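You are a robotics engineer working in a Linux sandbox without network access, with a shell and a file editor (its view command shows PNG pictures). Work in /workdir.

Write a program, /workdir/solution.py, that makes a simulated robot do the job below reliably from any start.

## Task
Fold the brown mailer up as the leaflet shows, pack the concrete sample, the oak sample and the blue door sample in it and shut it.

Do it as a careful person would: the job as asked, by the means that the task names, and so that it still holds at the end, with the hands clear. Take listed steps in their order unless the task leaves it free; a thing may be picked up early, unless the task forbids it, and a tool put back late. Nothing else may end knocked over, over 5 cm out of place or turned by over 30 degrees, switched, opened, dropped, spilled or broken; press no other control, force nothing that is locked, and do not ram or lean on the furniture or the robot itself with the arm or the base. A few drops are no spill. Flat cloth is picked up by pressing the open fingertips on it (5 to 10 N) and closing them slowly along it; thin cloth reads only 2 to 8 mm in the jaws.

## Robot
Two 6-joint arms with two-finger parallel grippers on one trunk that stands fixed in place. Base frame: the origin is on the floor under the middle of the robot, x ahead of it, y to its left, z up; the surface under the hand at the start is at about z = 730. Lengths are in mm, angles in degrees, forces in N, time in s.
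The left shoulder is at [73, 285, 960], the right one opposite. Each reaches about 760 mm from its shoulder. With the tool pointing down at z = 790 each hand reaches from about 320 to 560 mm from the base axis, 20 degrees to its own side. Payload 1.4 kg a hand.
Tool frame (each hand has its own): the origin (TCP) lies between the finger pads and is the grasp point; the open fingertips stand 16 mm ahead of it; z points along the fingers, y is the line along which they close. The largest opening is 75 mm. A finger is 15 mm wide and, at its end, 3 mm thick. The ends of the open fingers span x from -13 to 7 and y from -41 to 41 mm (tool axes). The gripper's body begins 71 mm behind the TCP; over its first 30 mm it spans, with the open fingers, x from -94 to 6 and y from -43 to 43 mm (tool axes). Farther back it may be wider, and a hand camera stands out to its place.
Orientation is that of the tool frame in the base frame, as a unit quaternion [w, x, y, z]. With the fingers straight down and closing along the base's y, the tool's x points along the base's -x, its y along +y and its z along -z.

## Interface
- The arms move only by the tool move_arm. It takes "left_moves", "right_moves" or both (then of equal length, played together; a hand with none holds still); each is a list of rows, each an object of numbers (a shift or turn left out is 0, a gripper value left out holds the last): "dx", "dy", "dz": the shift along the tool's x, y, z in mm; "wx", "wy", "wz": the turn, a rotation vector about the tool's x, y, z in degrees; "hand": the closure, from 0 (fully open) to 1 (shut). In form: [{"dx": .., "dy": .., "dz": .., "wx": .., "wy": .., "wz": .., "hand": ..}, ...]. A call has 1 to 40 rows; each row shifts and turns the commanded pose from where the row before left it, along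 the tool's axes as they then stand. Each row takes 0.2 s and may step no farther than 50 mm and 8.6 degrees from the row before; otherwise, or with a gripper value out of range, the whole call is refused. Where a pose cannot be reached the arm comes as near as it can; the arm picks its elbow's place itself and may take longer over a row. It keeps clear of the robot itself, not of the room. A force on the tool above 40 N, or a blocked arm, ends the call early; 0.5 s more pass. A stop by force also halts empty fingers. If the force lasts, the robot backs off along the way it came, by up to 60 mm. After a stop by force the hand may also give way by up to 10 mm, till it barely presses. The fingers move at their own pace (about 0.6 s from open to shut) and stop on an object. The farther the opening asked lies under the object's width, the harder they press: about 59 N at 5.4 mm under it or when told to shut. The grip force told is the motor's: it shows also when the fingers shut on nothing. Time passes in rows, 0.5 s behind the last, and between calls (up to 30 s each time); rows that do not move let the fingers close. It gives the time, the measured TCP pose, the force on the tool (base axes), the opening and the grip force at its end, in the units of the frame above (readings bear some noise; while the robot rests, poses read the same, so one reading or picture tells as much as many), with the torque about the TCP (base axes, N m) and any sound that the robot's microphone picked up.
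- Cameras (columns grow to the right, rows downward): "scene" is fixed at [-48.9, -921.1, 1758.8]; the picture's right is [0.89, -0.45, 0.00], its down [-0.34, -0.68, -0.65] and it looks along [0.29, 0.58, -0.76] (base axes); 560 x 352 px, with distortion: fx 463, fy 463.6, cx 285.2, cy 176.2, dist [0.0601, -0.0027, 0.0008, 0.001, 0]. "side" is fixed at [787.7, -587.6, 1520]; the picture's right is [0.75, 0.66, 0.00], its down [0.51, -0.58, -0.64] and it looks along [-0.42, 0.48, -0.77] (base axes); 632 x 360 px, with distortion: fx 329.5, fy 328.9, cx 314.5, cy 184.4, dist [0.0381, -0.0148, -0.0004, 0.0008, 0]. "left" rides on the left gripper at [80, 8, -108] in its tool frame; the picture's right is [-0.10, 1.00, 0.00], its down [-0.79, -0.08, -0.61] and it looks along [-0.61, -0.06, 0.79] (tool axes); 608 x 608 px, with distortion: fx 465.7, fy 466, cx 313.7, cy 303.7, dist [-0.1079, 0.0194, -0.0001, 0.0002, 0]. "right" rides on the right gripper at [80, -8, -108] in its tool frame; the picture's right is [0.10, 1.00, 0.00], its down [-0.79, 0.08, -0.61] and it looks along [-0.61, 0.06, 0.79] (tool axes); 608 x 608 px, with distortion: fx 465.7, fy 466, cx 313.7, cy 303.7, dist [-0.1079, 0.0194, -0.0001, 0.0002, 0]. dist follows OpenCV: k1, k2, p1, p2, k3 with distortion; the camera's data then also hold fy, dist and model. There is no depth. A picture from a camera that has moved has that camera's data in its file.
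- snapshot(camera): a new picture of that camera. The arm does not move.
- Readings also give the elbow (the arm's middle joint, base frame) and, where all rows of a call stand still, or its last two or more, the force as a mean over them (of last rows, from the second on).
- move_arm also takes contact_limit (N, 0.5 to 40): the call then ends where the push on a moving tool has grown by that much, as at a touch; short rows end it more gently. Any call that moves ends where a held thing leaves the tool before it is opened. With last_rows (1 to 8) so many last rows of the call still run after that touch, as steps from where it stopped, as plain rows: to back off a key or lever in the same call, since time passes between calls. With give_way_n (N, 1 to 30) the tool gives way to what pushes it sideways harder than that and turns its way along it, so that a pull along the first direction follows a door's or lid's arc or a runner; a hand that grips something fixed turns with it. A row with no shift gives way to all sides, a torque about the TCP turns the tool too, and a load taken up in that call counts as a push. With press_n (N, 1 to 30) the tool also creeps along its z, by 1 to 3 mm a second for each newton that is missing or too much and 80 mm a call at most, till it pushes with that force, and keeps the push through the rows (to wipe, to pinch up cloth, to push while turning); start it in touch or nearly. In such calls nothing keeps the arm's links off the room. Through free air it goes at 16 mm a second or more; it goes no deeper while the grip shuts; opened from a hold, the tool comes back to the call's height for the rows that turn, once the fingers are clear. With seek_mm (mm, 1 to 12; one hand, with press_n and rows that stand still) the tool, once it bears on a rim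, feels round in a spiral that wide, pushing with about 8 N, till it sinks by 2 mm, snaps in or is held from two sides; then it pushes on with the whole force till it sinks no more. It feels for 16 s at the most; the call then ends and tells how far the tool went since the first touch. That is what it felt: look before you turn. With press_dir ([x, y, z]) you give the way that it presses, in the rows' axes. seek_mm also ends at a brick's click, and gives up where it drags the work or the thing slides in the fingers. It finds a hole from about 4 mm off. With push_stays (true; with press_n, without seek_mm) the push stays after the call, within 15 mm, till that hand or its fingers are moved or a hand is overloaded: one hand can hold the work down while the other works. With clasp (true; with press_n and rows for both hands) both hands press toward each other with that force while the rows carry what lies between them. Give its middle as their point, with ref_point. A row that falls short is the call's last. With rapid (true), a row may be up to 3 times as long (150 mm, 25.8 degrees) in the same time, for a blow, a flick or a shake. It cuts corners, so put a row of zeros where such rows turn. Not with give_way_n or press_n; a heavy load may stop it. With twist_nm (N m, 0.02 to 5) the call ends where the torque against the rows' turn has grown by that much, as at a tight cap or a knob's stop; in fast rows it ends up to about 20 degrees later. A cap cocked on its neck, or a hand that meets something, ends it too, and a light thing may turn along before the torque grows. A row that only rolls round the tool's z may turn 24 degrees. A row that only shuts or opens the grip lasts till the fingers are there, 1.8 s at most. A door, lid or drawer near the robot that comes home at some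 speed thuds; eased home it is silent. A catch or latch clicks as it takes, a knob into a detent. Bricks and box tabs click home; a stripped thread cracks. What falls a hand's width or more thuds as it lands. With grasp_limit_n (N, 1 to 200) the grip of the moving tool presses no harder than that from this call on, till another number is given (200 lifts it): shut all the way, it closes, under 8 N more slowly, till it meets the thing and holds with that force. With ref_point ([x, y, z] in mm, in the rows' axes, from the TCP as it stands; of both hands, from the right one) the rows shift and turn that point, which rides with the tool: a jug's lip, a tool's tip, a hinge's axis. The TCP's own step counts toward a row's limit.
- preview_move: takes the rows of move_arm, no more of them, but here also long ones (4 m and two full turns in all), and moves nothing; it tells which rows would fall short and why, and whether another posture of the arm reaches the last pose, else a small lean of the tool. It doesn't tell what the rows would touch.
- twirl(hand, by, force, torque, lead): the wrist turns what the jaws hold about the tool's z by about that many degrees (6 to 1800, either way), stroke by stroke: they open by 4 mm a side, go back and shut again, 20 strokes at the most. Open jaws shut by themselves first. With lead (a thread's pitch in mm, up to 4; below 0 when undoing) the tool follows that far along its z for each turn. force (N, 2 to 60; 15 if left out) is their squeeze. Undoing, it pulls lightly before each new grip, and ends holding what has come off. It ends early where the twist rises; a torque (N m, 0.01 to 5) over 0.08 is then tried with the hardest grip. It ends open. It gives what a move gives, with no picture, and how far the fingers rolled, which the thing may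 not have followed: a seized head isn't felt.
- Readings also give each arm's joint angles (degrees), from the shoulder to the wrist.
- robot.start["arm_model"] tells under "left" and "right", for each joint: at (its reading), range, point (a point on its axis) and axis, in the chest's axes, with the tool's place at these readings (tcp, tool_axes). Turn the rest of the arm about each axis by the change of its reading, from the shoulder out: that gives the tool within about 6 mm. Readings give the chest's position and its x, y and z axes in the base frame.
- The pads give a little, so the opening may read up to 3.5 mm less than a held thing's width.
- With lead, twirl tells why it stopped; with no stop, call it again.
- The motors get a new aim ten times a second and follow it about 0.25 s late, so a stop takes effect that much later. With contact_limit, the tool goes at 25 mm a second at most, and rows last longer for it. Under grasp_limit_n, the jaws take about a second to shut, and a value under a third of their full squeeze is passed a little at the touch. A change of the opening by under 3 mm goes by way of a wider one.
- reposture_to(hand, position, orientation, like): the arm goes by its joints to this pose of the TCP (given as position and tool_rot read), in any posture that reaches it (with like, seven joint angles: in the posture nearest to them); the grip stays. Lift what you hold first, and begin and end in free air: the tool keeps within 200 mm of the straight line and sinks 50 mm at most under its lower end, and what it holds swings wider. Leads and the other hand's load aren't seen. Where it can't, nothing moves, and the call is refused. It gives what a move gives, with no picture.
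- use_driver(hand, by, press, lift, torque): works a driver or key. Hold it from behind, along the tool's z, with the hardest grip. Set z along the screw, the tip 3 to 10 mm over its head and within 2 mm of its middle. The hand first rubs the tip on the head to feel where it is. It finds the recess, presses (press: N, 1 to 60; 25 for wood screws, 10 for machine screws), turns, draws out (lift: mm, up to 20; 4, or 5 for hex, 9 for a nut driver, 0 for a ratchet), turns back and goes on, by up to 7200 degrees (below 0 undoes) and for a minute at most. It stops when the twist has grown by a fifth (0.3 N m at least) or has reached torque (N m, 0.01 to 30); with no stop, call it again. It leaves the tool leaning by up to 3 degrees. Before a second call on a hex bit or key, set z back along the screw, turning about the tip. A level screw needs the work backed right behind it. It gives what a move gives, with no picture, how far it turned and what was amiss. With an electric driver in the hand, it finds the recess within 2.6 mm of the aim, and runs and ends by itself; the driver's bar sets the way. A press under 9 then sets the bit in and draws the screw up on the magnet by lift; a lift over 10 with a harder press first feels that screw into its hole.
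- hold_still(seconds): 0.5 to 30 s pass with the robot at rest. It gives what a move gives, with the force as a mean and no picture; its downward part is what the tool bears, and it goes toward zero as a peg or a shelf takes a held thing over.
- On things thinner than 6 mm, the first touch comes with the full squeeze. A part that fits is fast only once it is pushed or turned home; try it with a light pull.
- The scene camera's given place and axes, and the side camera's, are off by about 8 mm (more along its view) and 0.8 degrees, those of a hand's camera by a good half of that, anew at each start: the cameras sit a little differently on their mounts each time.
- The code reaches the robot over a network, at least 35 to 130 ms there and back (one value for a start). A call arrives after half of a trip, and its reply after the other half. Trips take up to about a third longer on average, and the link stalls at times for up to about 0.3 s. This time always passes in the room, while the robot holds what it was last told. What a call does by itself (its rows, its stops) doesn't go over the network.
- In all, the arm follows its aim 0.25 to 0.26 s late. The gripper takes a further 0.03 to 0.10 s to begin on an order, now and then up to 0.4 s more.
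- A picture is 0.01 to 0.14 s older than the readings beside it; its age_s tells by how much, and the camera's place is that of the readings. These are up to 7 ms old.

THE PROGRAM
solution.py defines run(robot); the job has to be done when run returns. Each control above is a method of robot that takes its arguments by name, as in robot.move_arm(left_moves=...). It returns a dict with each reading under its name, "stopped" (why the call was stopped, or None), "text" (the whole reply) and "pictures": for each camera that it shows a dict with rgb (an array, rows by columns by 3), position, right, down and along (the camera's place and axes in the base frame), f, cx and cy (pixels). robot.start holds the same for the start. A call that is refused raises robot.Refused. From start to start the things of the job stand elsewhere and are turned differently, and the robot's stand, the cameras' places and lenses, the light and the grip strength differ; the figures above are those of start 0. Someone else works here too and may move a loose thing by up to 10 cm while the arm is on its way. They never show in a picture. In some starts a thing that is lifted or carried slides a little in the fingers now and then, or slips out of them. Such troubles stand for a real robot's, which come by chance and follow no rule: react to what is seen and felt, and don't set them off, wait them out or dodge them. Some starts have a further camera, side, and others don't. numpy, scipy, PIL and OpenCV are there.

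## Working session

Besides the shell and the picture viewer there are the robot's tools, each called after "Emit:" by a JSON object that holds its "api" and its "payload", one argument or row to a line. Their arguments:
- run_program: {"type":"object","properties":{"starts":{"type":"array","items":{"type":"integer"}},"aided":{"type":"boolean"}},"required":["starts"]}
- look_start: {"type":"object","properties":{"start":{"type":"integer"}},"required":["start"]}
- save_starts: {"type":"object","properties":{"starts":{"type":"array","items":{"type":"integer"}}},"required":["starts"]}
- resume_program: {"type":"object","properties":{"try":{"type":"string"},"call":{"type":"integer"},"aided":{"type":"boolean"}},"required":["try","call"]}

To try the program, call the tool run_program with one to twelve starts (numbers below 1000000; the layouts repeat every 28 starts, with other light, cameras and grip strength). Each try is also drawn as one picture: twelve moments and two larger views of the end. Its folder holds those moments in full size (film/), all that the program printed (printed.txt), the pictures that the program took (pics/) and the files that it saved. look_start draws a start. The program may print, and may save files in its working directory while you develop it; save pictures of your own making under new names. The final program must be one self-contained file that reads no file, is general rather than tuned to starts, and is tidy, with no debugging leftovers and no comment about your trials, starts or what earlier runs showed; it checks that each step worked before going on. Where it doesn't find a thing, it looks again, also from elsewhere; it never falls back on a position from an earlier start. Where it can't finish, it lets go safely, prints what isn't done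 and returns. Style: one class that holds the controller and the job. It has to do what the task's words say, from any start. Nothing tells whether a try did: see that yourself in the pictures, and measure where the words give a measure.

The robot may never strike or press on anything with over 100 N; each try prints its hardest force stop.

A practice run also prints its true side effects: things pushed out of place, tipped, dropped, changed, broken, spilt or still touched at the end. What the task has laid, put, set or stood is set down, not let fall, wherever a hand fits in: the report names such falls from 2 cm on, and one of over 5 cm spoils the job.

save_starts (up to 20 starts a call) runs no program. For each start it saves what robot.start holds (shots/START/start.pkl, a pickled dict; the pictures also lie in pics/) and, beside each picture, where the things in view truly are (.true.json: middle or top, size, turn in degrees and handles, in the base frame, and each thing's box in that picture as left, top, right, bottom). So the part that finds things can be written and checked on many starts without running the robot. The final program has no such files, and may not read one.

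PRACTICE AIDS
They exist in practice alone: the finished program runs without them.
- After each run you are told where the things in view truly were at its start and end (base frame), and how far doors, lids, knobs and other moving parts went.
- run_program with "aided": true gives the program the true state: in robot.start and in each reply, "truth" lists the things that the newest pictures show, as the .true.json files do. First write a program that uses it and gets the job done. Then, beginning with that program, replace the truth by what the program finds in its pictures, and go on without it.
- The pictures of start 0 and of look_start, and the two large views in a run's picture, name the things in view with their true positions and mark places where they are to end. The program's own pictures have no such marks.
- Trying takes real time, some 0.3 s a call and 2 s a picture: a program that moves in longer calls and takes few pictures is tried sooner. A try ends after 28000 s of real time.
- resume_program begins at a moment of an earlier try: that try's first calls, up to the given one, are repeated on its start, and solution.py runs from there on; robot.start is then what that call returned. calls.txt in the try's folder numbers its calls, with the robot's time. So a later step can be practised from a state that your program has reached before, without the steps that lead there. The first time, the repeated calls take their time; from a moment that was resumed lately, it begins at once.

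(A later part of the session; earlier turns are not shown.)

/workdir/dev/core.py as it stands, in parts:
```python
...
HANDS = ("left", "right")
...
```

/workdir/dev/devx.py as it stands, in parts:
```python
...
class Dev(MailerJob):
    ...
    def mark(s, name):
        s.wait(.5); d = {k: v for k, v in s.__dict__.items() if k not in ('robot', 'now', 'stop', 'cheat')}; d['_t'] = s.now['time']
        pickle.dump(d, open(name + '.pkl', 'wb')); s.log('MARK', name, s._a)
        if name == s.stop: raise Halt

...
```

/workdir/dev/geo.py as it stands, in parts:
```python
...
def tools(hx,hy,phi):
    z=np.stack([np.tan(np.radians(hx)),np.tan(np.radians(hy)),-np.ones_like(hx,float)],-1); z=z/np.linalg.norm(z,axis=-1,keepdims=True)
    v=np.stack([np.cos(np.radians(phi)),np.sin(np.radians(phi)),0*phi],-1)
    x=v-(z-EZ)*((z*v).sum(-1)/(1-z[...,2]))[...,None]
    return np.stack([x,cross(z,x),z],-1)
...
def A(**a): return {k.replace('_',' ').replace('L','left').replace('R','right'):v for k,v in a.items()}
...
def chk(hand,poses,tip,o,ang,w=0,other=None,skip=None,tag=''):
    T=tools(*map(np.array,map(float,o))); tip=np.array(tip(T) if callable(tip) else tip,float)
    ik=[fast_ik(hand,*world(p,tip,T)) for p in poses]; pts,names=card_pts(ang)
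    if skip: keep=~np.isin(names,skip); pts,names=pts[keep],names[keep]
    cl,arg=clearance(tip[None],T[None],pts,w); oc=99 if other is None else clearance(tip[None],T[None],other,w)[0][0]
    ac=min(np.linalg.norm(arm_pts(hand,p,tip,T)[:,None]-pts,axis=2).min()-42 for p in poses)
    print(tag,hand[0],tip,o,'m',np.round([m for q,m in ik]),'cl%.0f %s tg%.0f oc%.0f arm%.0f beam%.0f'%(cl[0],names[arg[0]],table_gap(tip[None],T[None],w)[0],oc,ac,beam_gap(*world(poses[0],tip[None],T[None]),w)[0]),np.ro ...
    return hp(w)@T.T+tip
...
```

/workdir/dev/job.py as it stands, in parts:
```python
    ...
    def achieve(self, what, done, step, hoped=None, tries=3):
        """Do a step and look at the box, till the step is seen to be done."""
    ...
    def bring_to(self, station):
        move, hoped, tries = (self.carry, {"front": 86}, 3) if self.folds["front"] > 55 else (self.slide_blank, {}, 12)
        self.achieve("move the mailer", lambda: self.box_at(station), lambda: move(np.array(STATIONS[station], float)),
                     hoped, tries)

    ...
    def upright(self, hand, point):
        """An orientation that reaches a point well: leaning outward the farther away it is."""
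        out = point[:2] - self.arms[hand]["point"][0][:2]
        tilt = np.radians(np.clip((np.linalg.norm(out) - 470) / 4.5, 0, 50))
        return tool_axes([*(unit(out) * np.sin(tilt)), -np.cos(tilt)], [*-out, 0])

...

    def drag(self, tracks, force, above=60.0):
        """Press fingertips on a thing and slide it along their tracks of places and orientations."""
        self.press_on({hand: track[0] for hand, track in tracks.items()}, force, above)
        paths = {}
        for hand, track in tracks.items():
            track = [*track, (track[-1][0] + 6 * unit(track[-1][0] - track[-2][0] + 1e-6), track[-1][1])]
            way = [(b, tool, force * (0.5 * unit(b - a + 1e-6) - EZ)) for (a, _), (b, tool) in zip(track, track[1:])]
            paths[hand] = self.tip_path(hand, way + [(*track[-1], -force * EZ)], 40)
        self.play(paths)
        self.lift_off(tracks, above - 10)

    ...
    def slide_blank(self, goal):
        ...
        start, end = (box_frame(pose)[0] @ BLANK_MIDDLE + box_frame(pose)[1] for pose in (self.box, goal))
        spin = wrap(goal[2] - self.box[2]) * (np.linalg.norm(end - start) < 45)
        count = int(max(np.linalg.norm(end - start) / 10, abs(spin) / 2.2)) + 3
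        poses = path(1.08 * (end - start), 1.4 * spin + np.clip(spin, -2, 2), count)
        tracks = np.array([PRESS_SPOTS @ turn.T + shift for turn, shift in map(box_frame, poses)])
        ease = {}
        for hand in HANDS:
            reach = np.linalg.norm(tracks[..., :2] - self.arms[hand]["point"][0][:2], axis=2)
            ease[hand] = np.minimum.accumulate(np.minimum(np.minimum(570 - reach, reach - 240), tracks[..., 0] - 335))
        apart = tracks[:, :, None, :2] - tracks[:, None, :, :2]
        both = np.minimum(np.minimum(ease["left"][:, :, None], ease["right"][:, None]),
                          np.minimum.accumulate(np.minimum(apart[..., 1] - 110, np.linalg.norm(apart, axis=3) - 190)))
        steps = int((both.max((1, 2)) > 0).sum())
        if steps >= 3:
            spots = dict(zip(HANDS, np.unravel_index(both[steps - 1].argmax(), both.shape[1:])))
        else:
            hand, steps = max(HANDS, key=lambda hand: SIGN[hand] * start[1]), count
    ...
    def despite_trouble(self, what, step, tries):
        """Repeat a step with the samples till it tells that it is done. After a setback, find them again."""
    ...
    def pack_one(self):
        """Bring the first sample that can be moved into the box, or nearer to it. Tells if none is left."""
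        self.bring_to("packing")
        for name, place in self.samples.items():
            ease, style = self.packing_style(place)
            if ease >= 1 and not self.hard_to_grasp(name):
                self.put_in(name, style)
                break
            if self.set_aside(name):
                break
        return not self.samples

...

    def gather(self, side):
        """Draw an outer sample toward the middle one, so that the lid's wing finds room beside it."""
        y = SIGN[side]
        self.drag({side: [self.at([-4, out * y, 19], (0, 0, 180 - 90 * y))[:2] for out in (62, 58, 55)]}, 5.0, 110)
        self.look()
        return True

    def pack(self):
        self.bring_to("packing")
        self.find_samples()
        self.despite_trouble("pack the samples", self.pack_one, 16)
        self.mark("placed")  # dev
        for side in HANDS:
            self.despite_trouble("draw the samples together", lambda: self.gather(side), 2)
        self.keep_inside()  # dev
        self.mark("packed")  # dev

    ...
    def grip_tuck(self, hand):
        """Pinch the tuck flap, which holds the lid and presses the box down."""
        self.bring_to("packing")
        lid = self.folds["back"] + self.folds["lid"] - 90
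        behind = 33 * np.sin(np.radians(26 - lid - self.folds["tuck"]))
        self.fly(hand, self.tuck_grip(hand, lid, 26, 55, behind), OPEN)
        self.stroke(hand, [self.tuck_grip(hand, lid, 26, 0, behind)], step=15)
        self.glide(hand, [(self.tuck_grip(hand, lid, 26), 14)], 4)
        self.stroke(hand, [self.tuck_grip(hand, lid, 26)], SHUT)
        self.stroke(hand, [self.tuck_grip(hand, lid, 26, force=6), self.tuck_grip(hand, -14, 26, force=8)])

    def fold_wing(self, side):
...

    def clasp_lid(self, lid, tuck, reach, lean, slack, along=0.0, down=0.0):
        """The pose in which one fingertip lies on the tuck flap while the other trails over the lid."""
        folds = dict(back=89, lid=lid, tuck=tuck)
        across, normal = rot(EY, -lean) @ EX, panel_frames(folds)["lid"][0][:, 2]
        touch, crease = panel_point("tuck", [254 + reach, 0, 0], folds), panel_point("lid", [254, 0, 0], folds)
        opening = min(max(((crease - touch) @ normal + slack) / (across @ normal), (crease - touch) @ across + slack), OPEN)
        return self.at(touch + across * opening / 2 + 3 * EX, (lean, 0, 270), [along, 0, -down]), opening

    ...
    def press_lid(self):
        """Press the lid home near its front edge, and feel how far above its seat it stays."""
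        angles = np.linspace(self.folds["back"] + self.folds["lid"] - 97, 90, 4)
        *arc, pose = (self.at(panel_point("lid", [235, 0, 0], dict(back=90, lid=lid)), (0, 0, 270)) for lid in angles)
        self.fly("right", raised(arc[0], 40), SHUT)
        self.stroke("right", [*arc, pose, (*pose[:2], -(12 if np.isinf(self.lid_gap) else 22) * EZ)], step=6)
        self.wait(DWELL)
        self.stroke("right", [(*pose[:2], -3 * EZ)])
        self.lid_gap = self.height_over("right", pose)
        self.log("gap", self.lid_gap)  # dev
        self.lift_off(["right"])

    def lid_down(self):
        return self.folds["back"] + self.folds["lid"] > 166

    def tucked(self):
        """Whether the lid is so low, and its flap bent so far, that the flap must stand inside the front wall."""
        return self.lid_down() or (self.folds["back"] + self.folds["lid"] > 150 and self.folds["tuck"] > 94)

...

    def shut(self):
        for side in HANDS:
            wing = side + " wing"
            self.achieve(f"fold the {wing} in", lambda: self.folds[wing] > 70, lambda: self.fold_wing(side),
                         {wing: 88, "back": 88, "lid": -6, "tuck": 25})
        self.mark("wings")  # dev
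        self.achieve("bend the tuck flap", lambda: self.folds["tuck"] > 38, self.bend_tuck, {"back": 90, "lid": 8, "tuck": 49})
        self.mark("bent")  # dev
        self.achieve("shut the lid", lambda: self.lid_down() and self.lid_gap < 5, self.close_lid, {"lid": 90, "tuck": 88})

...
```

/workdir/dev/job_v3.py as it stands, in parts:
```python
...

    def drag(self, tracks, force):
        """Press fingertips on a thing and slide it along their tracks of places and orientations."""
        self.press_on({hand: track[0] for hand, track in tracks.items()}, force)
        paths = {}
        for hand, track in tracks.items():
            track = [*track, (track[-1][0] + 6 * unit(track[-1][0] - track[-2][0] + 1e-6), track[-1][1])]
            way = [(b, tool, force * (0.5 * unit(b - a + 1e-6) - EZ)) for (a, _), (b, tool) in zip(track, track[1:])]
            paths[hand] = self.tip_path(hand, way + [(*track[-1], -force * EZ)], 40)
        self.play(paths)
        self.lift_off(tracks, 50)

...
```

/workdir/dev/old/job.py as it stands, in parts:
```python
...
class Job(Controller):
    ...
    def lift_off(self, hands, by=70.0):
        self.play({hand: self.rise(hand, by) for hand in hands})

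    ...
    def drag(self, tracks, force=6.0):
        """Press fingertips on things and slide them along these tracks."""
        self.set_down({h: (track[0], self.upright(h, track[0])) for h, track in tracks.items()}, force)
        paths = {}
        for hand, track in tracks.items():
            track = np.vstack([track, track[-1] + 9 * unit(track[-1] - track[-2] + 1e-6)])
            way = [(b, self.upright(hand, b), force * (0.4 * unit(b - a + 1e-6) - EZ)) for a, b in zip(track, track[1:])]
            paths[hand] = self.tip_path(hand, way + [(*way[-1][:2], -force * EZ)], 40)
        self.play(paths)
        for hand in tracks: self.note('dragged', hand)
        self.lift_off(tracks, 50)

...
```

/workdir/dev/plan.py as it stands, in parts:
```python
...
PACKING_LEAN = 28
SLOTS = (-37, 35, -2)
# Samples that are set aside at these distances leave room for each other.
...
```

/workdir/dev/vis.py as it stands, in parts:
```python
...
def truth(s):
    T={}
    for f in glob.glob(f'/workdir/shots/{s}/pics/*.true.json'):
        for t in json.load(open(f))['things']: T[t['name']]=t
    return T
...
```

```bash
cd /workdir/dev && for f in core plan ctl job; do cp $f.py ${f}_v4.py; done && python - <<'E'
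import re
def sub(f,a,b,n=1):
    s=open(f).read(); assert s.count(a)>=1,(f,a); open(f,'w').write(s.replace(a,b) if n==0 else s.replace(a,b,n))
# gather out
s=open('job.py').read()
i=s.index('    def gather(self'); j=s.index('    def pack(self)')
s=s[:i]+s[j:]
s=s.replace('''        self.mark("placed")  # dev
        for side in HANDS:
            self.despite_trouble("draw the samples together", lambda: self.gather(side), 2)
''','')
s=s.replace('def drag(self, tracks, force, above=60.0):','def drag(self, tracks, force):').replace('for hand, track in tracks.items()}, force, above)','for hand, track in tracks.items()}, force)').replace('self.lift_off(tracks, above - 10)','self.lift_off(tracks, 50)')
open('job.py','w').write(s)
sub('plan.py','SLOTS = (-37, 35, -2)','SLOTS = (-37, 35, -2.7)')
# lid readiness
sub('job.py','''    def shut(self):
        for side in HANDS:
            wing = side + " wing"
            self.achieve(f"fold the {wing} in", lambda: self.folds[wing] > 70, lambda: self.fold_wing(side),
                         {wing: 88, "back": 88, "lid": -6, "tuck": 25})
        self.mark("wings")  # dev
        self.achieve("bend the tuck flap", lambda: self.folds["tuck"] > 38, self.bend_tuck, {"back": 90, "lid": 8, "tuck": 49})
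        self.mark("bent")  # dev
''','''    def shut(self):
        self.ready_lid()
        self.mark("bent")  # dev
''')
sub('job.py','''    def clasp_lid(self''','''    def lid_angle(self):
        return self.folds["back"] + self.folds["lid"]

    def ready_lid(self):
        for side in HANDS:
            wing = side + " wing"
            self.achieve(f"fold the {wing} in", lambda: self.folds[wing] > 70, lambda: self.fold_wing(side),
                         {wing: 88, "back": 88, "lid": -6, "tuck": 25})
        self.achieve("bend the tuck flap", lambda: self.folds["tuck"] > 38 and self.lid_angle() > 90, self.bend_tuck,
                     {"back": 90, "lid": 8, "tuck": 49})

    def clasp_lid(self''')
sub('job.py','''        self.bring_to("packing")
        lid, tuck = self.folds["back"] + self.folds["lid"] - 89, self.folds["tuck"]''','''        if self.lid_angle() < 115:
            self.ready_lid()
        self.bring_to("packing")
        lid, tuck = self.lid_angle() - 89, self.folds["tuck"]''')
sub('job.py','lid = self.folds["back"] + self.folds["lid"] - 90','lid = self.lid_angle() - 90')
sub('job.py','np.linspace(self.folds["back"] + self.folds["lid"] - 97, 90, 4)','np.linspace(self.lid_angle() - 97, 90, 4)')
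sub('job.py','return self.folds["back"] + self.folds["lid"] > 166','return self.lid_angle() > 166')
sub('job.py','(self.folds["back"] + self.folds["lid"] > 150 and','(self.lid_angle() > 150 and')
# slides
sub('job.py','(np.linalg.norm(out) - 470) / 4.5','(np.linalg.norm(out) - 435) / 4.4')
sub('job.py','570 - reach','550 - reach')
E
grep -n "LOOK.*lid=" ../runs/068_start{54,55,32,52,67,65}/log.txt | grep -E "tuck=[45]" | cut -c1-220; grep -h MISS ../runs/068*/log.txt | cut -c1-120
```

```text
../runs/068_start54/log.txt:491:1006 LOOK 33 [404.1 -39.7  -1.5] off [-0.2  3.7  0.5] n [0.3] Rt=86-3 lid=9-2 Ri=93+4 back=91+2 tuck=52-0 front=86+0
../runs/068_start55/log.txt:547:1119 LOOK 36 [400.9 -44.4  -2.3] off [-4.   2.3  0.3] n [0.] front=87+1 back=91+2 Ri=94+3 lid=7-2 tuck=53+0
../runs/068_start32/log.txt:556:1102 LOOK 35 [391.5 -42.2  -1.1] off [-2.5  0.2  0.1] n [0.] Lt=80+3 Rt=80+4 back=91+2 front=87+1 lid=8-2 tuck=53-0
../runs/068_start52/log.txt:554:1083 LOOK 36 [390.  -41.8  -0.9] off [ 0.  -1.2  0.9] n [0.1] back=91+2 front=87-0 lid=7-1 tuck=52-0
../runs/068_start67/log.txt:550:1173 LOOK 37 [393.8 -43.5  -1.3] off [0.1 4.5 0.3] n [0.9] front=86+1 Ri=92+5 Rt=87-4 back=91+2 lid=7-1 tuck=53-0
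../runs/068_start65/log.txt:543:1086 LOOK 35 [399.6 -42.1  -1.6] off [-1.5 -3.   0.6] n [0.7] front=86+2 Ri=93+3 back=91+2 lid=9-2 tuck=52-0
410 MISS right [ 527. -340.  827.] 7.1 [-4. 79. 10. 86. 92.  2.]
389 MISS fly left [511.  45. 794.] 5.1 [21. 84.  9. 86. 80. 53.]
```

```bash
cd /workdir/dev && cat geo.py; grep -h -B1 -A3 "MISS" ../runs/068*/log.txt | cut -c1-170
```

```text
import os
exec(open('/workdir/dev/core.py').read()); exec(open('/workdir/dev/model.py').read())
from scipy.ndimage import distance_transform_edt
np.set_printoptions(suppress=True,linewidth=220,precision=1)
G0=np.array([-140.,-110,-290]); RES=2.0; GN=(135,111,180)
def hand_occ(w):
    x,y,z=np.meshgrid(*[G0[i]+RES*np.arange(GN[i]) for i in range(3)],indexing='ij'); s=-z; ay=abs(y)
    back=np.interp(s,[0,5,56,58,77],[-3,-12,-50,-90,-94]); th=np.interp(s,[0,28,66,77],[3,6.3,22,24])
    o=(s>=0)&(s<=77)&(x<=6.5)&(x>=back)&(ay>=w/2-0.5)&(ay<=w/2+th)
    o|=(s>=77)&(s<=112)&(x<=6.5)&(x>=-94)&(ay<=np.where(s<87,50,45))
    o|=(s>=110)&(s<=290)&((x+44)**2+y**2<=np.where(s<200,30,42)**2)
    o|=(abs(s-132)<=7)&(x>-44)&(x<85)&(ay<=12)
    o|=((x-86)**2+(s-131)**2+np.maximum(ay-8,0)**2<=18**2)
    return o
_S={}
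def hand_sdf(w):
    if w not in _S:
        f=f'/tmp/sdf{w}.npy'
        if not os.path.exists(f):
            o=hand_occ(w); np.save(f,((distance_transform_edt(~o)-distance_transform_edt(o)+np.where(o,.5,-.5))*RES).astype(np.float32))
        _S[w]=np.load(f)
    return _S[w]
def sdf(loc,w=0):
    S=hand_sdf(w); i=np.rint((loc-G0.astype(np.float32))/RES).astype(np.int32); j=np.clip(i,0,np.array(GN)-1)
    return S[j[...,0],j[...,1],j[...,2]]+np.abs(i-j).max(-1)*RES
def hand_pts(w=0,n=500):
    S=hand_sdf(w); i=np.argwhere((S<0)&(S>-1.5)); P=G0+RES*i
    keep=[np.argmax(P[:,2])]; d=np.linalg.norm(P-P[keep[0]],axis=1)
    for _ in range(n): keep.append(np.argmax(d)); d=np.minimum(d,np.linalg.norm(P-P[keep[-1]],axis=1))
    return P[keep]
HP={}
def hp(w):
    if w not in HP: HP[w]=hand_pts(w)
    return HP[w]
def fast_ik(hand,tip,T):
    """tip (...,3), T (...,3,3) world -> q, margin (deg; reach counted as elbow margin)"""
    z,x=T[...,2],T[...,0]; W=tip-(166.3+16)*z-44*x-np.array([60,300 if hand=='left' else -300,960.])
    az=np.arctan2(W[...,1],W[...,0]); r=np.stack([np.cos(az),np.sin(az),0*az],-1); t=np.stack([-np.sin(az),np.cos(az),0*az],-1)
    yaw=np.arcsin(np.clip((z*t).sum(-1),-1,1)); psi=np.arctan2(-z[...,2],(z*r).sum(-1))
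    x0=-np.sin(psi)[...,None]*r-np.cos(psi)[...,None]*EZ; roll=np.arctan2((cross(x0,x)*z).sum(-1),(x0*x).sum(-1))
    R=np.hypot(W[...,0],W[...,1])-20-74*np.cos(psi); H=W[...,2]+74*np.sin(psi); D=np.hypot(R,H); a,b=264.,252.24
    c=(a*a+b*b-D*D)/(2*a*b); inner=np.degrees(np.arccos(np.clip(c,-1,1))); q3=90+(103.76-inner)
    q2=np.degrees(np.arctan2(R,H)-np.arccos(np.clip((a*a+D*D-b*b)/(2*a*D),-1,1)))
    q=np.stack([np.degrees(az),q2,q3,np.degrees(psi)-q2-q3+90,90+np.degrees(yaw),np.degrees(roll)],-1)
    m=np.minimum(q-[-148,-88,2,-88,2,-118],[148,118,175,88,178,118]-q)
    m[...,2]=np.minimum(m[...,2],(a+b-D)*0.8)
    return q,m.min(-1)
def tools(hx,hy,phi):
    z=np.stack([np.tan(np.radians(hx)),np.tan(np.radians(hy)),-np.ones_like(hx,float)],-1); z=z/np.linalg.norm(z,axis=-1,keepdims=True)
    v=np.stack([np.cos(np.radians(phi)),np.sin(np.radians(phi)),0*phi],-1)
    x=v-(z-EZ)*((z*v).sum(-1)/(1-z[...,2]))[...,None]
    return np.stack([x,cross(z,x),z],-1)
def sample_panel(o,step=7):
    P=[]
    for a,b in zip(o,np.roll(o,-1,0)): P+=list(a+(b-a)*np.linspace(0,1,int(np.linalg.norm(b-a)/4)+2)[:-1,None])
    lo,hi=o.min(0),o.max(0)
    for x in np.arange(lo[0]+step/2,hi[0],step):
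        for y in np.arange(lo[1]+step/2,hi[1],step):
            if cv2.pointPolygonTest(o.astype(np.float32),(float(x),float(y)),True)>2: P.append([x,y])
    return np.c_[P,np.full(len(P),1.5)]
PP={k:sample_panel(p['outline'],9) for k,p in PANELS.items()}
VARY=[]
def card_pts(ang):
    P,N=card_pts1(ang)
    for ch,names in VARY+ang.get('vary',[]):
        p,n=card_pts1({**ang,**ch}); k=np.isin(n,names); P,N=np.vstack([P,p[k]]),np.r_[N,n[k]]
    return P,N
def card_pts1(ang):
    F=panel_frames(ang); return np.vstack([PP[k]@F[k][0].T+F[k][1] for k in PP]),np.concatenate([[k]*len(PP[k]) for k in PP])
TIPS=np.array([[x,y*sg,z] for x,y,z in ((6.5,2.5,0),(-3,2.5,0),(-12,3.5,-5)) for sg in (1,-1)])
STEEP=[0.08]
def touch(panel,xy,ang,T,gap=0,face=-1):
    """tip centre so that the shut tip touches the panel's outer (face -1) side"""
    R,t=panel_frames(ang)[panel]; n=-face*R[:,2]; c=R@np.array([*xy,0 if face<0 else 3])+t
    o=np.einsum('...ij,kj->...ki',T,TIPS); p=c-n*((o@n).max(-1)+gap)[...,None]
    return p+np.where(T[...,2]@n<STEEP[0],5000.,0)[...,None] if T.ndim>2 else p
def clearance(tip,T,pts,w=0,smin=14):
    """worst shortfall against the wanted clearance; tip (N,3), T (N,3,3)"""
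    out=np.empty(len(tip)); arg=np.empty(len(tip),int); near=np.linalg.norm(pts-tip.mean(0),axis=1)<300; idx=np.nonzero(near)[0]; P=pts[near].astype(np.float32)
    if not len(P): return np.full(len(tip),99.),np.zeros(len(tip),int)
    for k in range(0,len(tip),300):
        loc=np.matmul(P[None]-tip[k:k+300,None].astype(np.float32),T[k:k+300].astype(np.float32))
        d=sdf(loc,w)-1.5; s=np.linalg.norm(loc,axis=-1); d=np.where(s<smin,50,d-np.clip(0.08*(s-25),-1,7))
        out[k:k+300]=d.min(1); arg[k:k+300]=idx[d.argmin(1)]
    return out,arg
def table_gap(tip,T,w=0):
    H=hp(w); H=H[H[:,2]<-25]; return (tip[:,None,2]+T[:,2]@H.T-np.clip(0.12*(-H[:,2]-20),0,12)).min(1)
def world(pose,tip,T):
    R,t=box_frame(pose); return tip@R.T+t,R@T
def beam_gap(tipw,Tw,w=0):
    H=hp(w); P=tipw[:,None]+np.einsum('nij,kj->nki',Tw,H)
    d=np.stack([P[...,0]-163,np.maximum(803-P[...,2],P[...,2]-867)],-1); return (np.linalg.norm(np.maximum(d,0),axis=-1)+np.minimum(d.max(-1),0)).min(1)-10
def plan(hand,poses,knots,other=None,grid=None,smooth=0.06,w=0,want=None,verbose=True):
    """knots: (tipfun(T), angles); DP over tool orientations"""
    hx,hy,ph=[a.ravel().astype(float) for a in np.meshgrid(*(grid or (np.arange(-50,51,10),np.arange(-50,51,10),np.arange(0,360,15))),indexing='ij')]
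    T=tools(hx,hy,ph); C=[];info=[];I=[]
    for k,(f,ang,*rest) in enumerate(knots):
        tip=f(T)+np.zeros((len(T),3)); m=np.min([fast_ik(hand,*world(p,tip,T))[1] for p in poses],0); tg=table_gap(tip,T,w)
        i=np.nonzero((m>3)&(tg>-3))[0]; i=i[beam_gap(*world(poses[0],tip[i],T[i]),w)>0] if len(i) else i
        if not len(i): print('knot',k,'no pose',m.max()); return
        pts,names=card_pts(ang)
        if rest and rest[0]: keep=~np.isin(names,rest[0]); pts,names=pts[keep],names[keep]
        cl,arg=clearance(tip[i],T[i],pts,w); oc=np.full(len(i),99.) if other is None else clearance(tip[i],T[i],other,w)[0]-20
        cost=np.maximum(3-cl,0)**2*.3+np.maximum(-cl,0)*4+np.maximum(-oc,0)*2+np.maximum(14-m[i],0)**2*.1+np.maximum(2-tg[i],0)**2+0.001*(hx[i]**2+hy[i]**2)
        b=np.argsort(cost)[:900]; I.append(i[b]); C.append(cost[b]); info.append((tip[i][b],m[i][b],cl[b],names[arg[b]],tg[i][b],oc[b],fast_ik(hand,*world(poses[0],tip[i][b],T[i][b]))[0]))
    acc=C[0]; back=[]
    for k in range(1,len(knots)):
        tr=T[I[k]].reshape(-1,9)@T[I[k-1]].reshape(-1,9).T; d=np.degrees(np.arccos(np.clip((tr-1)/2,-1,1)))
        d=d+1000*(abs(info[k][6][:,5,None]-info[k-1][6][None,:,5])>120)
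        tot=acc[None]+smooth*d+smooth*0.05*d*d; back.append(tot.argmin(1)); acc=tot.min(1)+C[k]
    j=[acc.argmin()]
    for b in back[::-1]: j.append(b[j[-1]])
    j=j[::-1]
    if verbose:
        for k,a in enumerate(j):
            n=I[k][a]; t,m,cl,nm,tg,oc,q=[v[a] for v in info[k]]; print(k,t,(int(hx[n]),int(hy[n]),int(ph[n])),'m%.0f cl%.0f %s tg%.0f oc%.0f'%(m,cl,nm,tg,oc),np.round(q))
    print('cost %.1f'%acc.min()); return [(hx[I[k][a]],hy[I[k][a]],ph[I[k][a]]) for k,a in enumerate(j)]
def holder(tip,o,w=0):
    return hp(w)@tools(*map(np.array,o)).T+tip
def K(panel,xy,skip=None,face=-1,**a):
    a={k.replace('_',' ').replace('L','left').replace('R','right'):v for k,v in a.items()}
    return (lambda T:touch(panel,xy,a,T,face=face),a,skip)
def A(**a): return {k.replace('_',' ').replace('L','left').replace('R','right'):v for k,v in a.items()}
def arm_pts(hand,pose,tip,T):
    """forearm surface points in the box frame"""
    tw,Tw=world(pose,tip,T); q=np.radians(fast_ik(hand,tw,Tw)[0]); base=np.array([60,300 if hand=='left' else -300,960.]); r=np.array([np.cos(q[0]),np.sin(q[0]),0])
    el=base+20*r+264*(np.sin(q[1])*r+np.cos(q[1])*EZ); W=tw-182.3*Tw[:,2]-44*Tw[:,0]; psi=q[3]+q[1]+q[2]-np.pi/2
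    w4=W-74*(np.cos(psi)*r-np.sin(psi)*EZ); R,t=box_frame(pose)
    C=np.vstack([el+(w4-el)*np.linspace(0,1,10)[:,None],w4+(W-w4)*np.linspace(0,1,4)[:,None]]); return (C-t)@R
def chk(hand,poses,tip,o,ang,w=0,other=None,skip=None,tag=''):
    T=tools(*map(np.array,map(float,o))); tip=np.array(tip(T) if callable(tip) else tip,float)
    ik=[fast_ik(hand,*world(p,tip,T)) for p in poses]; pts,names=card_pts(ang)
    if skip: keep=~np.isin(names,skip); pts,names=pts[keep],names[keep]
    cl,arg=clearance(tip[None],T[None],pts,w); oc=99 if other is None else clearance(tip[None],T[None],other,w)[0][0]
    ac=min(np.linalg.norm(arm_pts(hand,p,tip,T)[:,None]-pts,axis=2).min()-42 for p in poses)
    print(tag,hand[0],tip,o,'m',np.round([m for q,m in ik]),'cl%.0f %s tg%.0f oc%.0f arm%.0f beam%.0f'%(cl[0],names[arg[0]],table_gap(tip[None],T[None],w)[0],oc,ac,beam_gap(*world(poses[0],tip[None],T[None]),w)[0]),np.round(ik[0][0]))
    return hp(w)@T.T+tip
def static(hand,poses,tip,states,other=None,w=0,n=6,skip=('floor',),grid=None,extra=None):
    hx,hy,ph=[a.ravel().astype(float) for a in np.meshgrid(*(grid or (np.arange(-50,51,10),np.arange(-50,51,10),np.arange(0,360,15))),indexing='ij')]
    T=tools(hx,hy,ph); tp=(tip(T) if callable(tip) else np.array(tip,float))+np.zeros((len(T),3)); m=np.min([fast_ik(hand,*world(p,tp,T))[1] for p in poses],0); tg=table_gap(tp,T,w)
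    i=np.nonzero((m>3)&(tg>-3))[0]; i=i[np.min([beam_gap(*world(p,tp[i],T[i]),w) for p in poses],0)>0] if len(i) else i
    if not len(i): print('none',m.max()); return
    pts=np.vstack([p[~np.isin(nm,skip)] for p,nm in map(card_pts,states)]); pts=np.unique(np.round(pts/3),axis=0)*3
    cl=clearance(tp[i],T[i],pts,w)[0]; oc=np.full(len(i),99.) if other is None else clearance(tp[i],T[i],other,w)[0]
    cost=np.maximum(8-cl,0)**2*.3+np.maximum(-cl,0)*4+np.maximum(30-oc,0)**2*.1+np.maximum(16-m[i],0)**2*.1+np.maximum(2-tg[i],0)**2+0.001*(hx[i]**2+hy[i]**2)
    for k in np.argsort(cost)[:n]: j=i[k]; print('  ',tp[j],(int(hx[j]),int(hy[j]),int(ph[j])),'m%.0f cl%.0f tg%.0f oc%.0f c%.1f'%(m[j],cl[k],tg[j],oc[k],cost[k]))
def peel_cloud(hand,P,hinge,outward,length,camera,ang,top=38,sideways=0,skip=None):
    out=[]; o=np.array([*outward,0.])
    for a in (0,top):
        rad=o*np.cos(np.radians(a))+EZ*np.sin(np.radians(a)); lean=(*(-10*o+sideways*cross(EZ,o))[:2],camera); T=leaning(*lean)
        tip=np.array([*hinge,2.])+length*rad-T@np.array([2,37.5*np.sign(T[:,1]@o),0])
        c=chk(hand,P,tip,tuple(np.round(lean)),ang,w=75,skip=skip); piv=tip-185*T[:,2]
        out+=[c,(c-piv)@rot(unit(cross(T[:,2],-o)),12).T+piv-10*rad]
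    return np.vstack(out)
def free_set(f,ang,skip=None,w=0,need=0,grid=None):
    hx,hy,ph=[a.ravel().astype(float) for a in np.meshgrid(*(grid or (np.arange(-50,51,10),np.arange(-50,51,10),np.arange(0,360,15))),indexing='ij')]
    T=tools(hx,hy,ph); tip=f(T)+np.zeros((len(T),3)); i=np.nonzero((abs(tip).max(1)<2000)&(table_gap(tip,T,w)>0))[0]
    pts,names=card_pts(ang)
    if skip: pts=pts[~np.isin(names,skip)]
    i=i[clearance(tip[i],T[i],pts,w)[0]>=need]; return tip[i],T[i]
def margin(hand,pose,S,w=0):
    if not len(S[0]): return -99
    tw,Tw=world(pose,*S); m=fast_ik(hand,tw,Tw)[1]; i=np.argsort(-m)[:40]
    return np.minimum(m[i],beam_gap(tw[i],Tw[i],w)).max()
def pose_map(hand,sets,xs=(360,400,440,480),ys=(-160,-100,-40),ths=(-60,-45,-30,-15,0,15,30,45),w=0):
    M=np.array([[[min(margin(hand,(x,y,t),S,w) for S in sets) for t in ths] for x in xs] for y in ys]); return M
def show(M,xs=(360,400,440,480)):
    for j,x in enumerate(xs): print(x,' | '.join(' '.join('%3.0f'%max(v,-9) for v in M[i,j]) for i in range(len(M))))
410    withdraw>let_go r(200 -183 2) e(2 0 0) F(5 -1 3) w12 box(11 18 -11)  
410 MISS right [ 527. -340.  827.] 7.1 [-4. 79. 10. 86. 92.  2.]
412    withdraw>let_go>lift_off r(236 -184 91) e(1 0 -1) F(1 -0 -2) w12  
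415    look>park>watch_from l(-48 289 335) e(1 -1 -1) F(0 -1 1) w75  
419 STOP stopped in row 13 (right hand): the arm was blocked; the commanded pose is now the measured one
--
389 LOOK 10 [440.4 -99.2 -29.7] off [-2.   4.8  0.7] n [0.] lid=11-3 back=76+2 front=86-0
389 MISS fly left [511.  45. 794.] 5.1 [21. 84.  9. 86. 80. 53.]
393    hold>press_on>fly l(-16 156 61) e(-5 -4 -3) F(1 1 -1) w0  
396    fold_ear>hold>press_on l(-3 162 -7) e(3 12 -12) F(1 0 23) w0 box(-3 4 1) Lt=1 
400    fold_ear>fly r(83 -190 51) e(-1 1 -0) F(-3 1 1) w0  
```

```bash
cd /workdir/dev && cat > c.py <<'E'
exec(open('geo.py').read())
ang=A(front=86,back=76,lid=11,tuck=15,L_front_ear=-8,L_back_ear=-3)
P=[(440,-100,-29),(452,-108,-33)]
for tip,o in (((-5,150,5),(5,-10,240)),((-5,150,5),(20,-10,240)),((-5,150,5),(20,-10,270)),((-5,150,5),(18,-20,255)),((-5,150,5),(20,-20,270)),((-15,150,5),(15,-15,255)),((-5,150,5),(22,-25,285))):
    for up in (0,60):
        T=tools(*map(np.array,map(float,o))); chk('left',P,np.array(tip)-up*T[:,2],o,ang,skip=['floor','left outer','left top','left inner'])
print()
for st,hand,o in (((440,-100,-29),'right',(5,10,120)),((440,-100,27),'left',(5,-10,210)),((440,-100,27),'right',(5,10,120))):
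    y=150 if hand=='left' else -150
    for up in (0,60):
        T=tools(*map(np.array,map(float,o))); chk(hand,[st,np.array(st)+[12,0,4],np.array(st)+[12,0,-4]],np.array((-5,y,5))-up*T[:,2],o,ang,skip=['floor','left outer','left top','left inner','right outer','right top','right inner'])
E
python c.py; grep -n "raise_back" -A12 job.py | grep hold
```

```text
 l [ -5. 150.   5.] (5, -10, 240) m [  8. -16.] cl27 left front ear tg31 oc99 arm64 beam243 [-23.  76.  37.  63.  80. -55.]
 l [-10.2 160.4  63.9] (5, -10, 240) m [  6. -18.] cl36 left wing tg90 oc99 arm96 beam251 [-22.  71.  34.  72.  80. -53.]
 l [ -5. 150.   5.] (20, -10, 240) m [60. 36.] cl15 left front ear tg28 oc99 arm95 beam214 [-23.  57.  77.  27.  79. -56.]
 l [-25.2 159.8  60.6] (20, -10, 240) m [56. 46.] cl34 left front ear tg83 oc99 arm137 beam205 [-21.  47.  82.  32.  78. -54.]
 l [ -5. 150.   5.] (20, -10, 270) m [33. 37.] cl-1 left front ear tg26 oc99 arm88 beam240 [-22.  55.  85.  22.  78. -85.]
 l [-25.2 159.8  60.6] (20, -10, 270) m [35. 39.] cl36 left front ear tg82 oc99 arm141 beam232 [-20.  44.  90.  28.  78. -83.]
 l [ -5. 150.   5.] (18, -20, 255) m [50. 26.] cl17 left front ear tg23 oc99 arm100 beam239 [-19.  61.  72.  32.  68. -68.]
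 l [-22.5 169.6  58.9] (18, -20, 255) m [50. 32.] cl40 left front ear tg77 oc99 arm151 beam239 [-16.  52.  76.  38.  67. -65.]
 l [ -5. 150.   5.] (20, -20, 270) m [35. 39.] cl4 left front ear tg19 oc99 arm94 beam251 [-19.  58.  80.  25.  68. -83.]
 l [-24.4 169.4  58.3] (20, -20, 270) m [38. 42.] cl39 left front ear tg73 oc99 arm147 beam250 [-16.  49.  85.  31.  67. -80.]
 l [-15. 150.   5.] (15, -15, 255) m [50. 29.] cl13 left front ear tg26 oc99 arm98 beam231 [-20.  60.  74.  34.  73. -68.]
 l [-30.  165.   61.1] (15, -15, 255) m [47. 34.] cl34 left front ear tg82 oc99 arm145 beam231 [-18.  51.  77.  41.  73. -66.]
 l [ -5. 150.   5.] (22, -25, 285) m [21. 25.] cl1 left front ear tg6 oc99 arm92 beam274 [-17.  58.  85.  20.  63. -97.]
 l [-25.6 173.8  56.1] (22, -25, 285) m [25. 28.] cl41 left front ear tg57 oc99 arm145 beam272 [-14.  49.  89.  27.  62. -93.]

 r [  -5. -150.    5.] (5, 10, 120) m [27. 32. 21.] cl26 right front ear tg30 oc99 arm64 beam127 [  2.  25. 137.   8.  96.  91.]
 r [ -10.2 -160.4   63.9] (5, 10, 120) m [28. 34. 23.] cl36 right wing tg89 oc99 arm96 beam117 [  0.  12. 137.  22.  96.  90.]
 l [ -5. 150.   5.] (5, -10, 210) m [26. 21. 33.] cl8 left wing tg30 oc99 arm43 beam103 [-35.  38. 113.  19.  90. -92.]
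 l [-10.2 160.4  63.9] (5, -10, 210) m [26. 21. 33.] cl7 left wing tg89 oc99 arm80 beam106 [-35.  27. 113.  29.  90. -92.]
 r [  -5. -150.    5.] (5, 10, 120) m [36. 23. 37.] cl26 right front ear tg30 oc99 arm64 beam238 [  1.  61.  67.  52. 101.  34.]
 r [ -10.2 -160.4   63.9] (5, 10, 120) m [27. 17. 28.] cl36 right wing tg89 oc99 arm96 beam245 [ -1.  56.  63.  61. 101.  32.]
207-        self.hold("left", (-30, 215), (53, 10, 255), 45)
```

```bash
cd /workdir/dev && cat > c.py <<'E'
import vis,numpy as np
T=vis.truth(22)
for k,t in T.items():
    if not k.startswith('brown mailer:') and 'centre' in t: print(k[:40],t.get('centre'),t.get('size'),t.get('yaw'))
print()
for s in range(28):
    T=vis.truth(s); o=[]
    for k,t in T.items():
        if 'centre' in t and 'size' in t and not k.startswith('brown mailer') and t['centre'][2]>720 and t['centre'][2]+t['size'][2]/2>775 and t['centre'][0]<800 and abs(t['centre'][1])<520:
            o.append('%s(%.0f,%.0f top%.0f %.0fx%.0f /%.0f)'%(k[:12],*t['centre'][:2],t['centre'][2]+t['size'][2]/2-730,*t['size'][:2],t.get('yaw',0)))
    print(s,*o)
E
python c.py | cut -c1-260
```

```text
brown mailer [412.0, -156.0, 731.0] [206.0, 123.0, 3.0] -141.0
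concrete sample [260.0, 51.0, 738.0] [48.0, 75.0, 16.0] -126.0
oak sample [255.0, 200.0, 738.0] [48.0, 75.0, 16.0] -137.0
blue door sample [487.0, 205.0, 738.0] [48.0, 75.0, 16.0] 34.0
brown mailer front wall [350.0, -81.0, 731.0] None None
brown mailer right outer wall [304.0, -245.0, 731.0] None None
brown mailer right front ear [252.0, -162.0, 731.0] None None
brown mailer back wall [474.0, -233.0, 731.0] None None
brown mailer right wall top [273.0, -270.0, 731.0] None None
brown mailer right back ear [374.0, -312.0, 731.0] None None
brown mailer left front ear [450.0, -1.0, 731.0] None None
brown mailer left outer wall [521.0, -68.0, 731.0] None None
brown mailer right inner wall [242.0, -295.0, 731.0] None None
soap nozzle [361.0, 311.0, 742.0] [25.0, 68.0, 24.0] 80.0
brown mailer left back ear [572.0, -151.0, 731.0] None None

0
1
2
3
4
5
6 swivel spout(459,487 top220 25x134 /50)
7
8 soap pump fl(370,425 top52 40x40 /-90) soap pump(440,425 top88 25x25 /-90) swivel spout(559,387 top220 25x134 /50)
9
10
11 soap pump fl(370,425 top52 40x40 /-90) soap pump(440,425 top88 25x25 /-90) swivel spout(559,387 top220 25x134 /50)
12
13 swivel spout(509,437 top220 25x134 /50)
14
15 swivel spout(509,487 top220 25x134 /50)
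16
17 soap pump(390,425 top88 25x25 /-90) swivel spout(509,387 top220 25x134 /50) soap pump fl(320,425 top52 40x40 /-90)
18 swivel spout(509,487 top220 25x134 /50)
19
20 soap pump fl(491,180 top52 40x40 /-135) soap pump(541,131 top88 25x25 /-135)
21 swivel spout(559,487 top220 25x134 /50)
22
23 swivel spout(459,337 top220 25x134 /50)
24
25
26
27 swivel spout(459,437 top220 25x134 /50)
```

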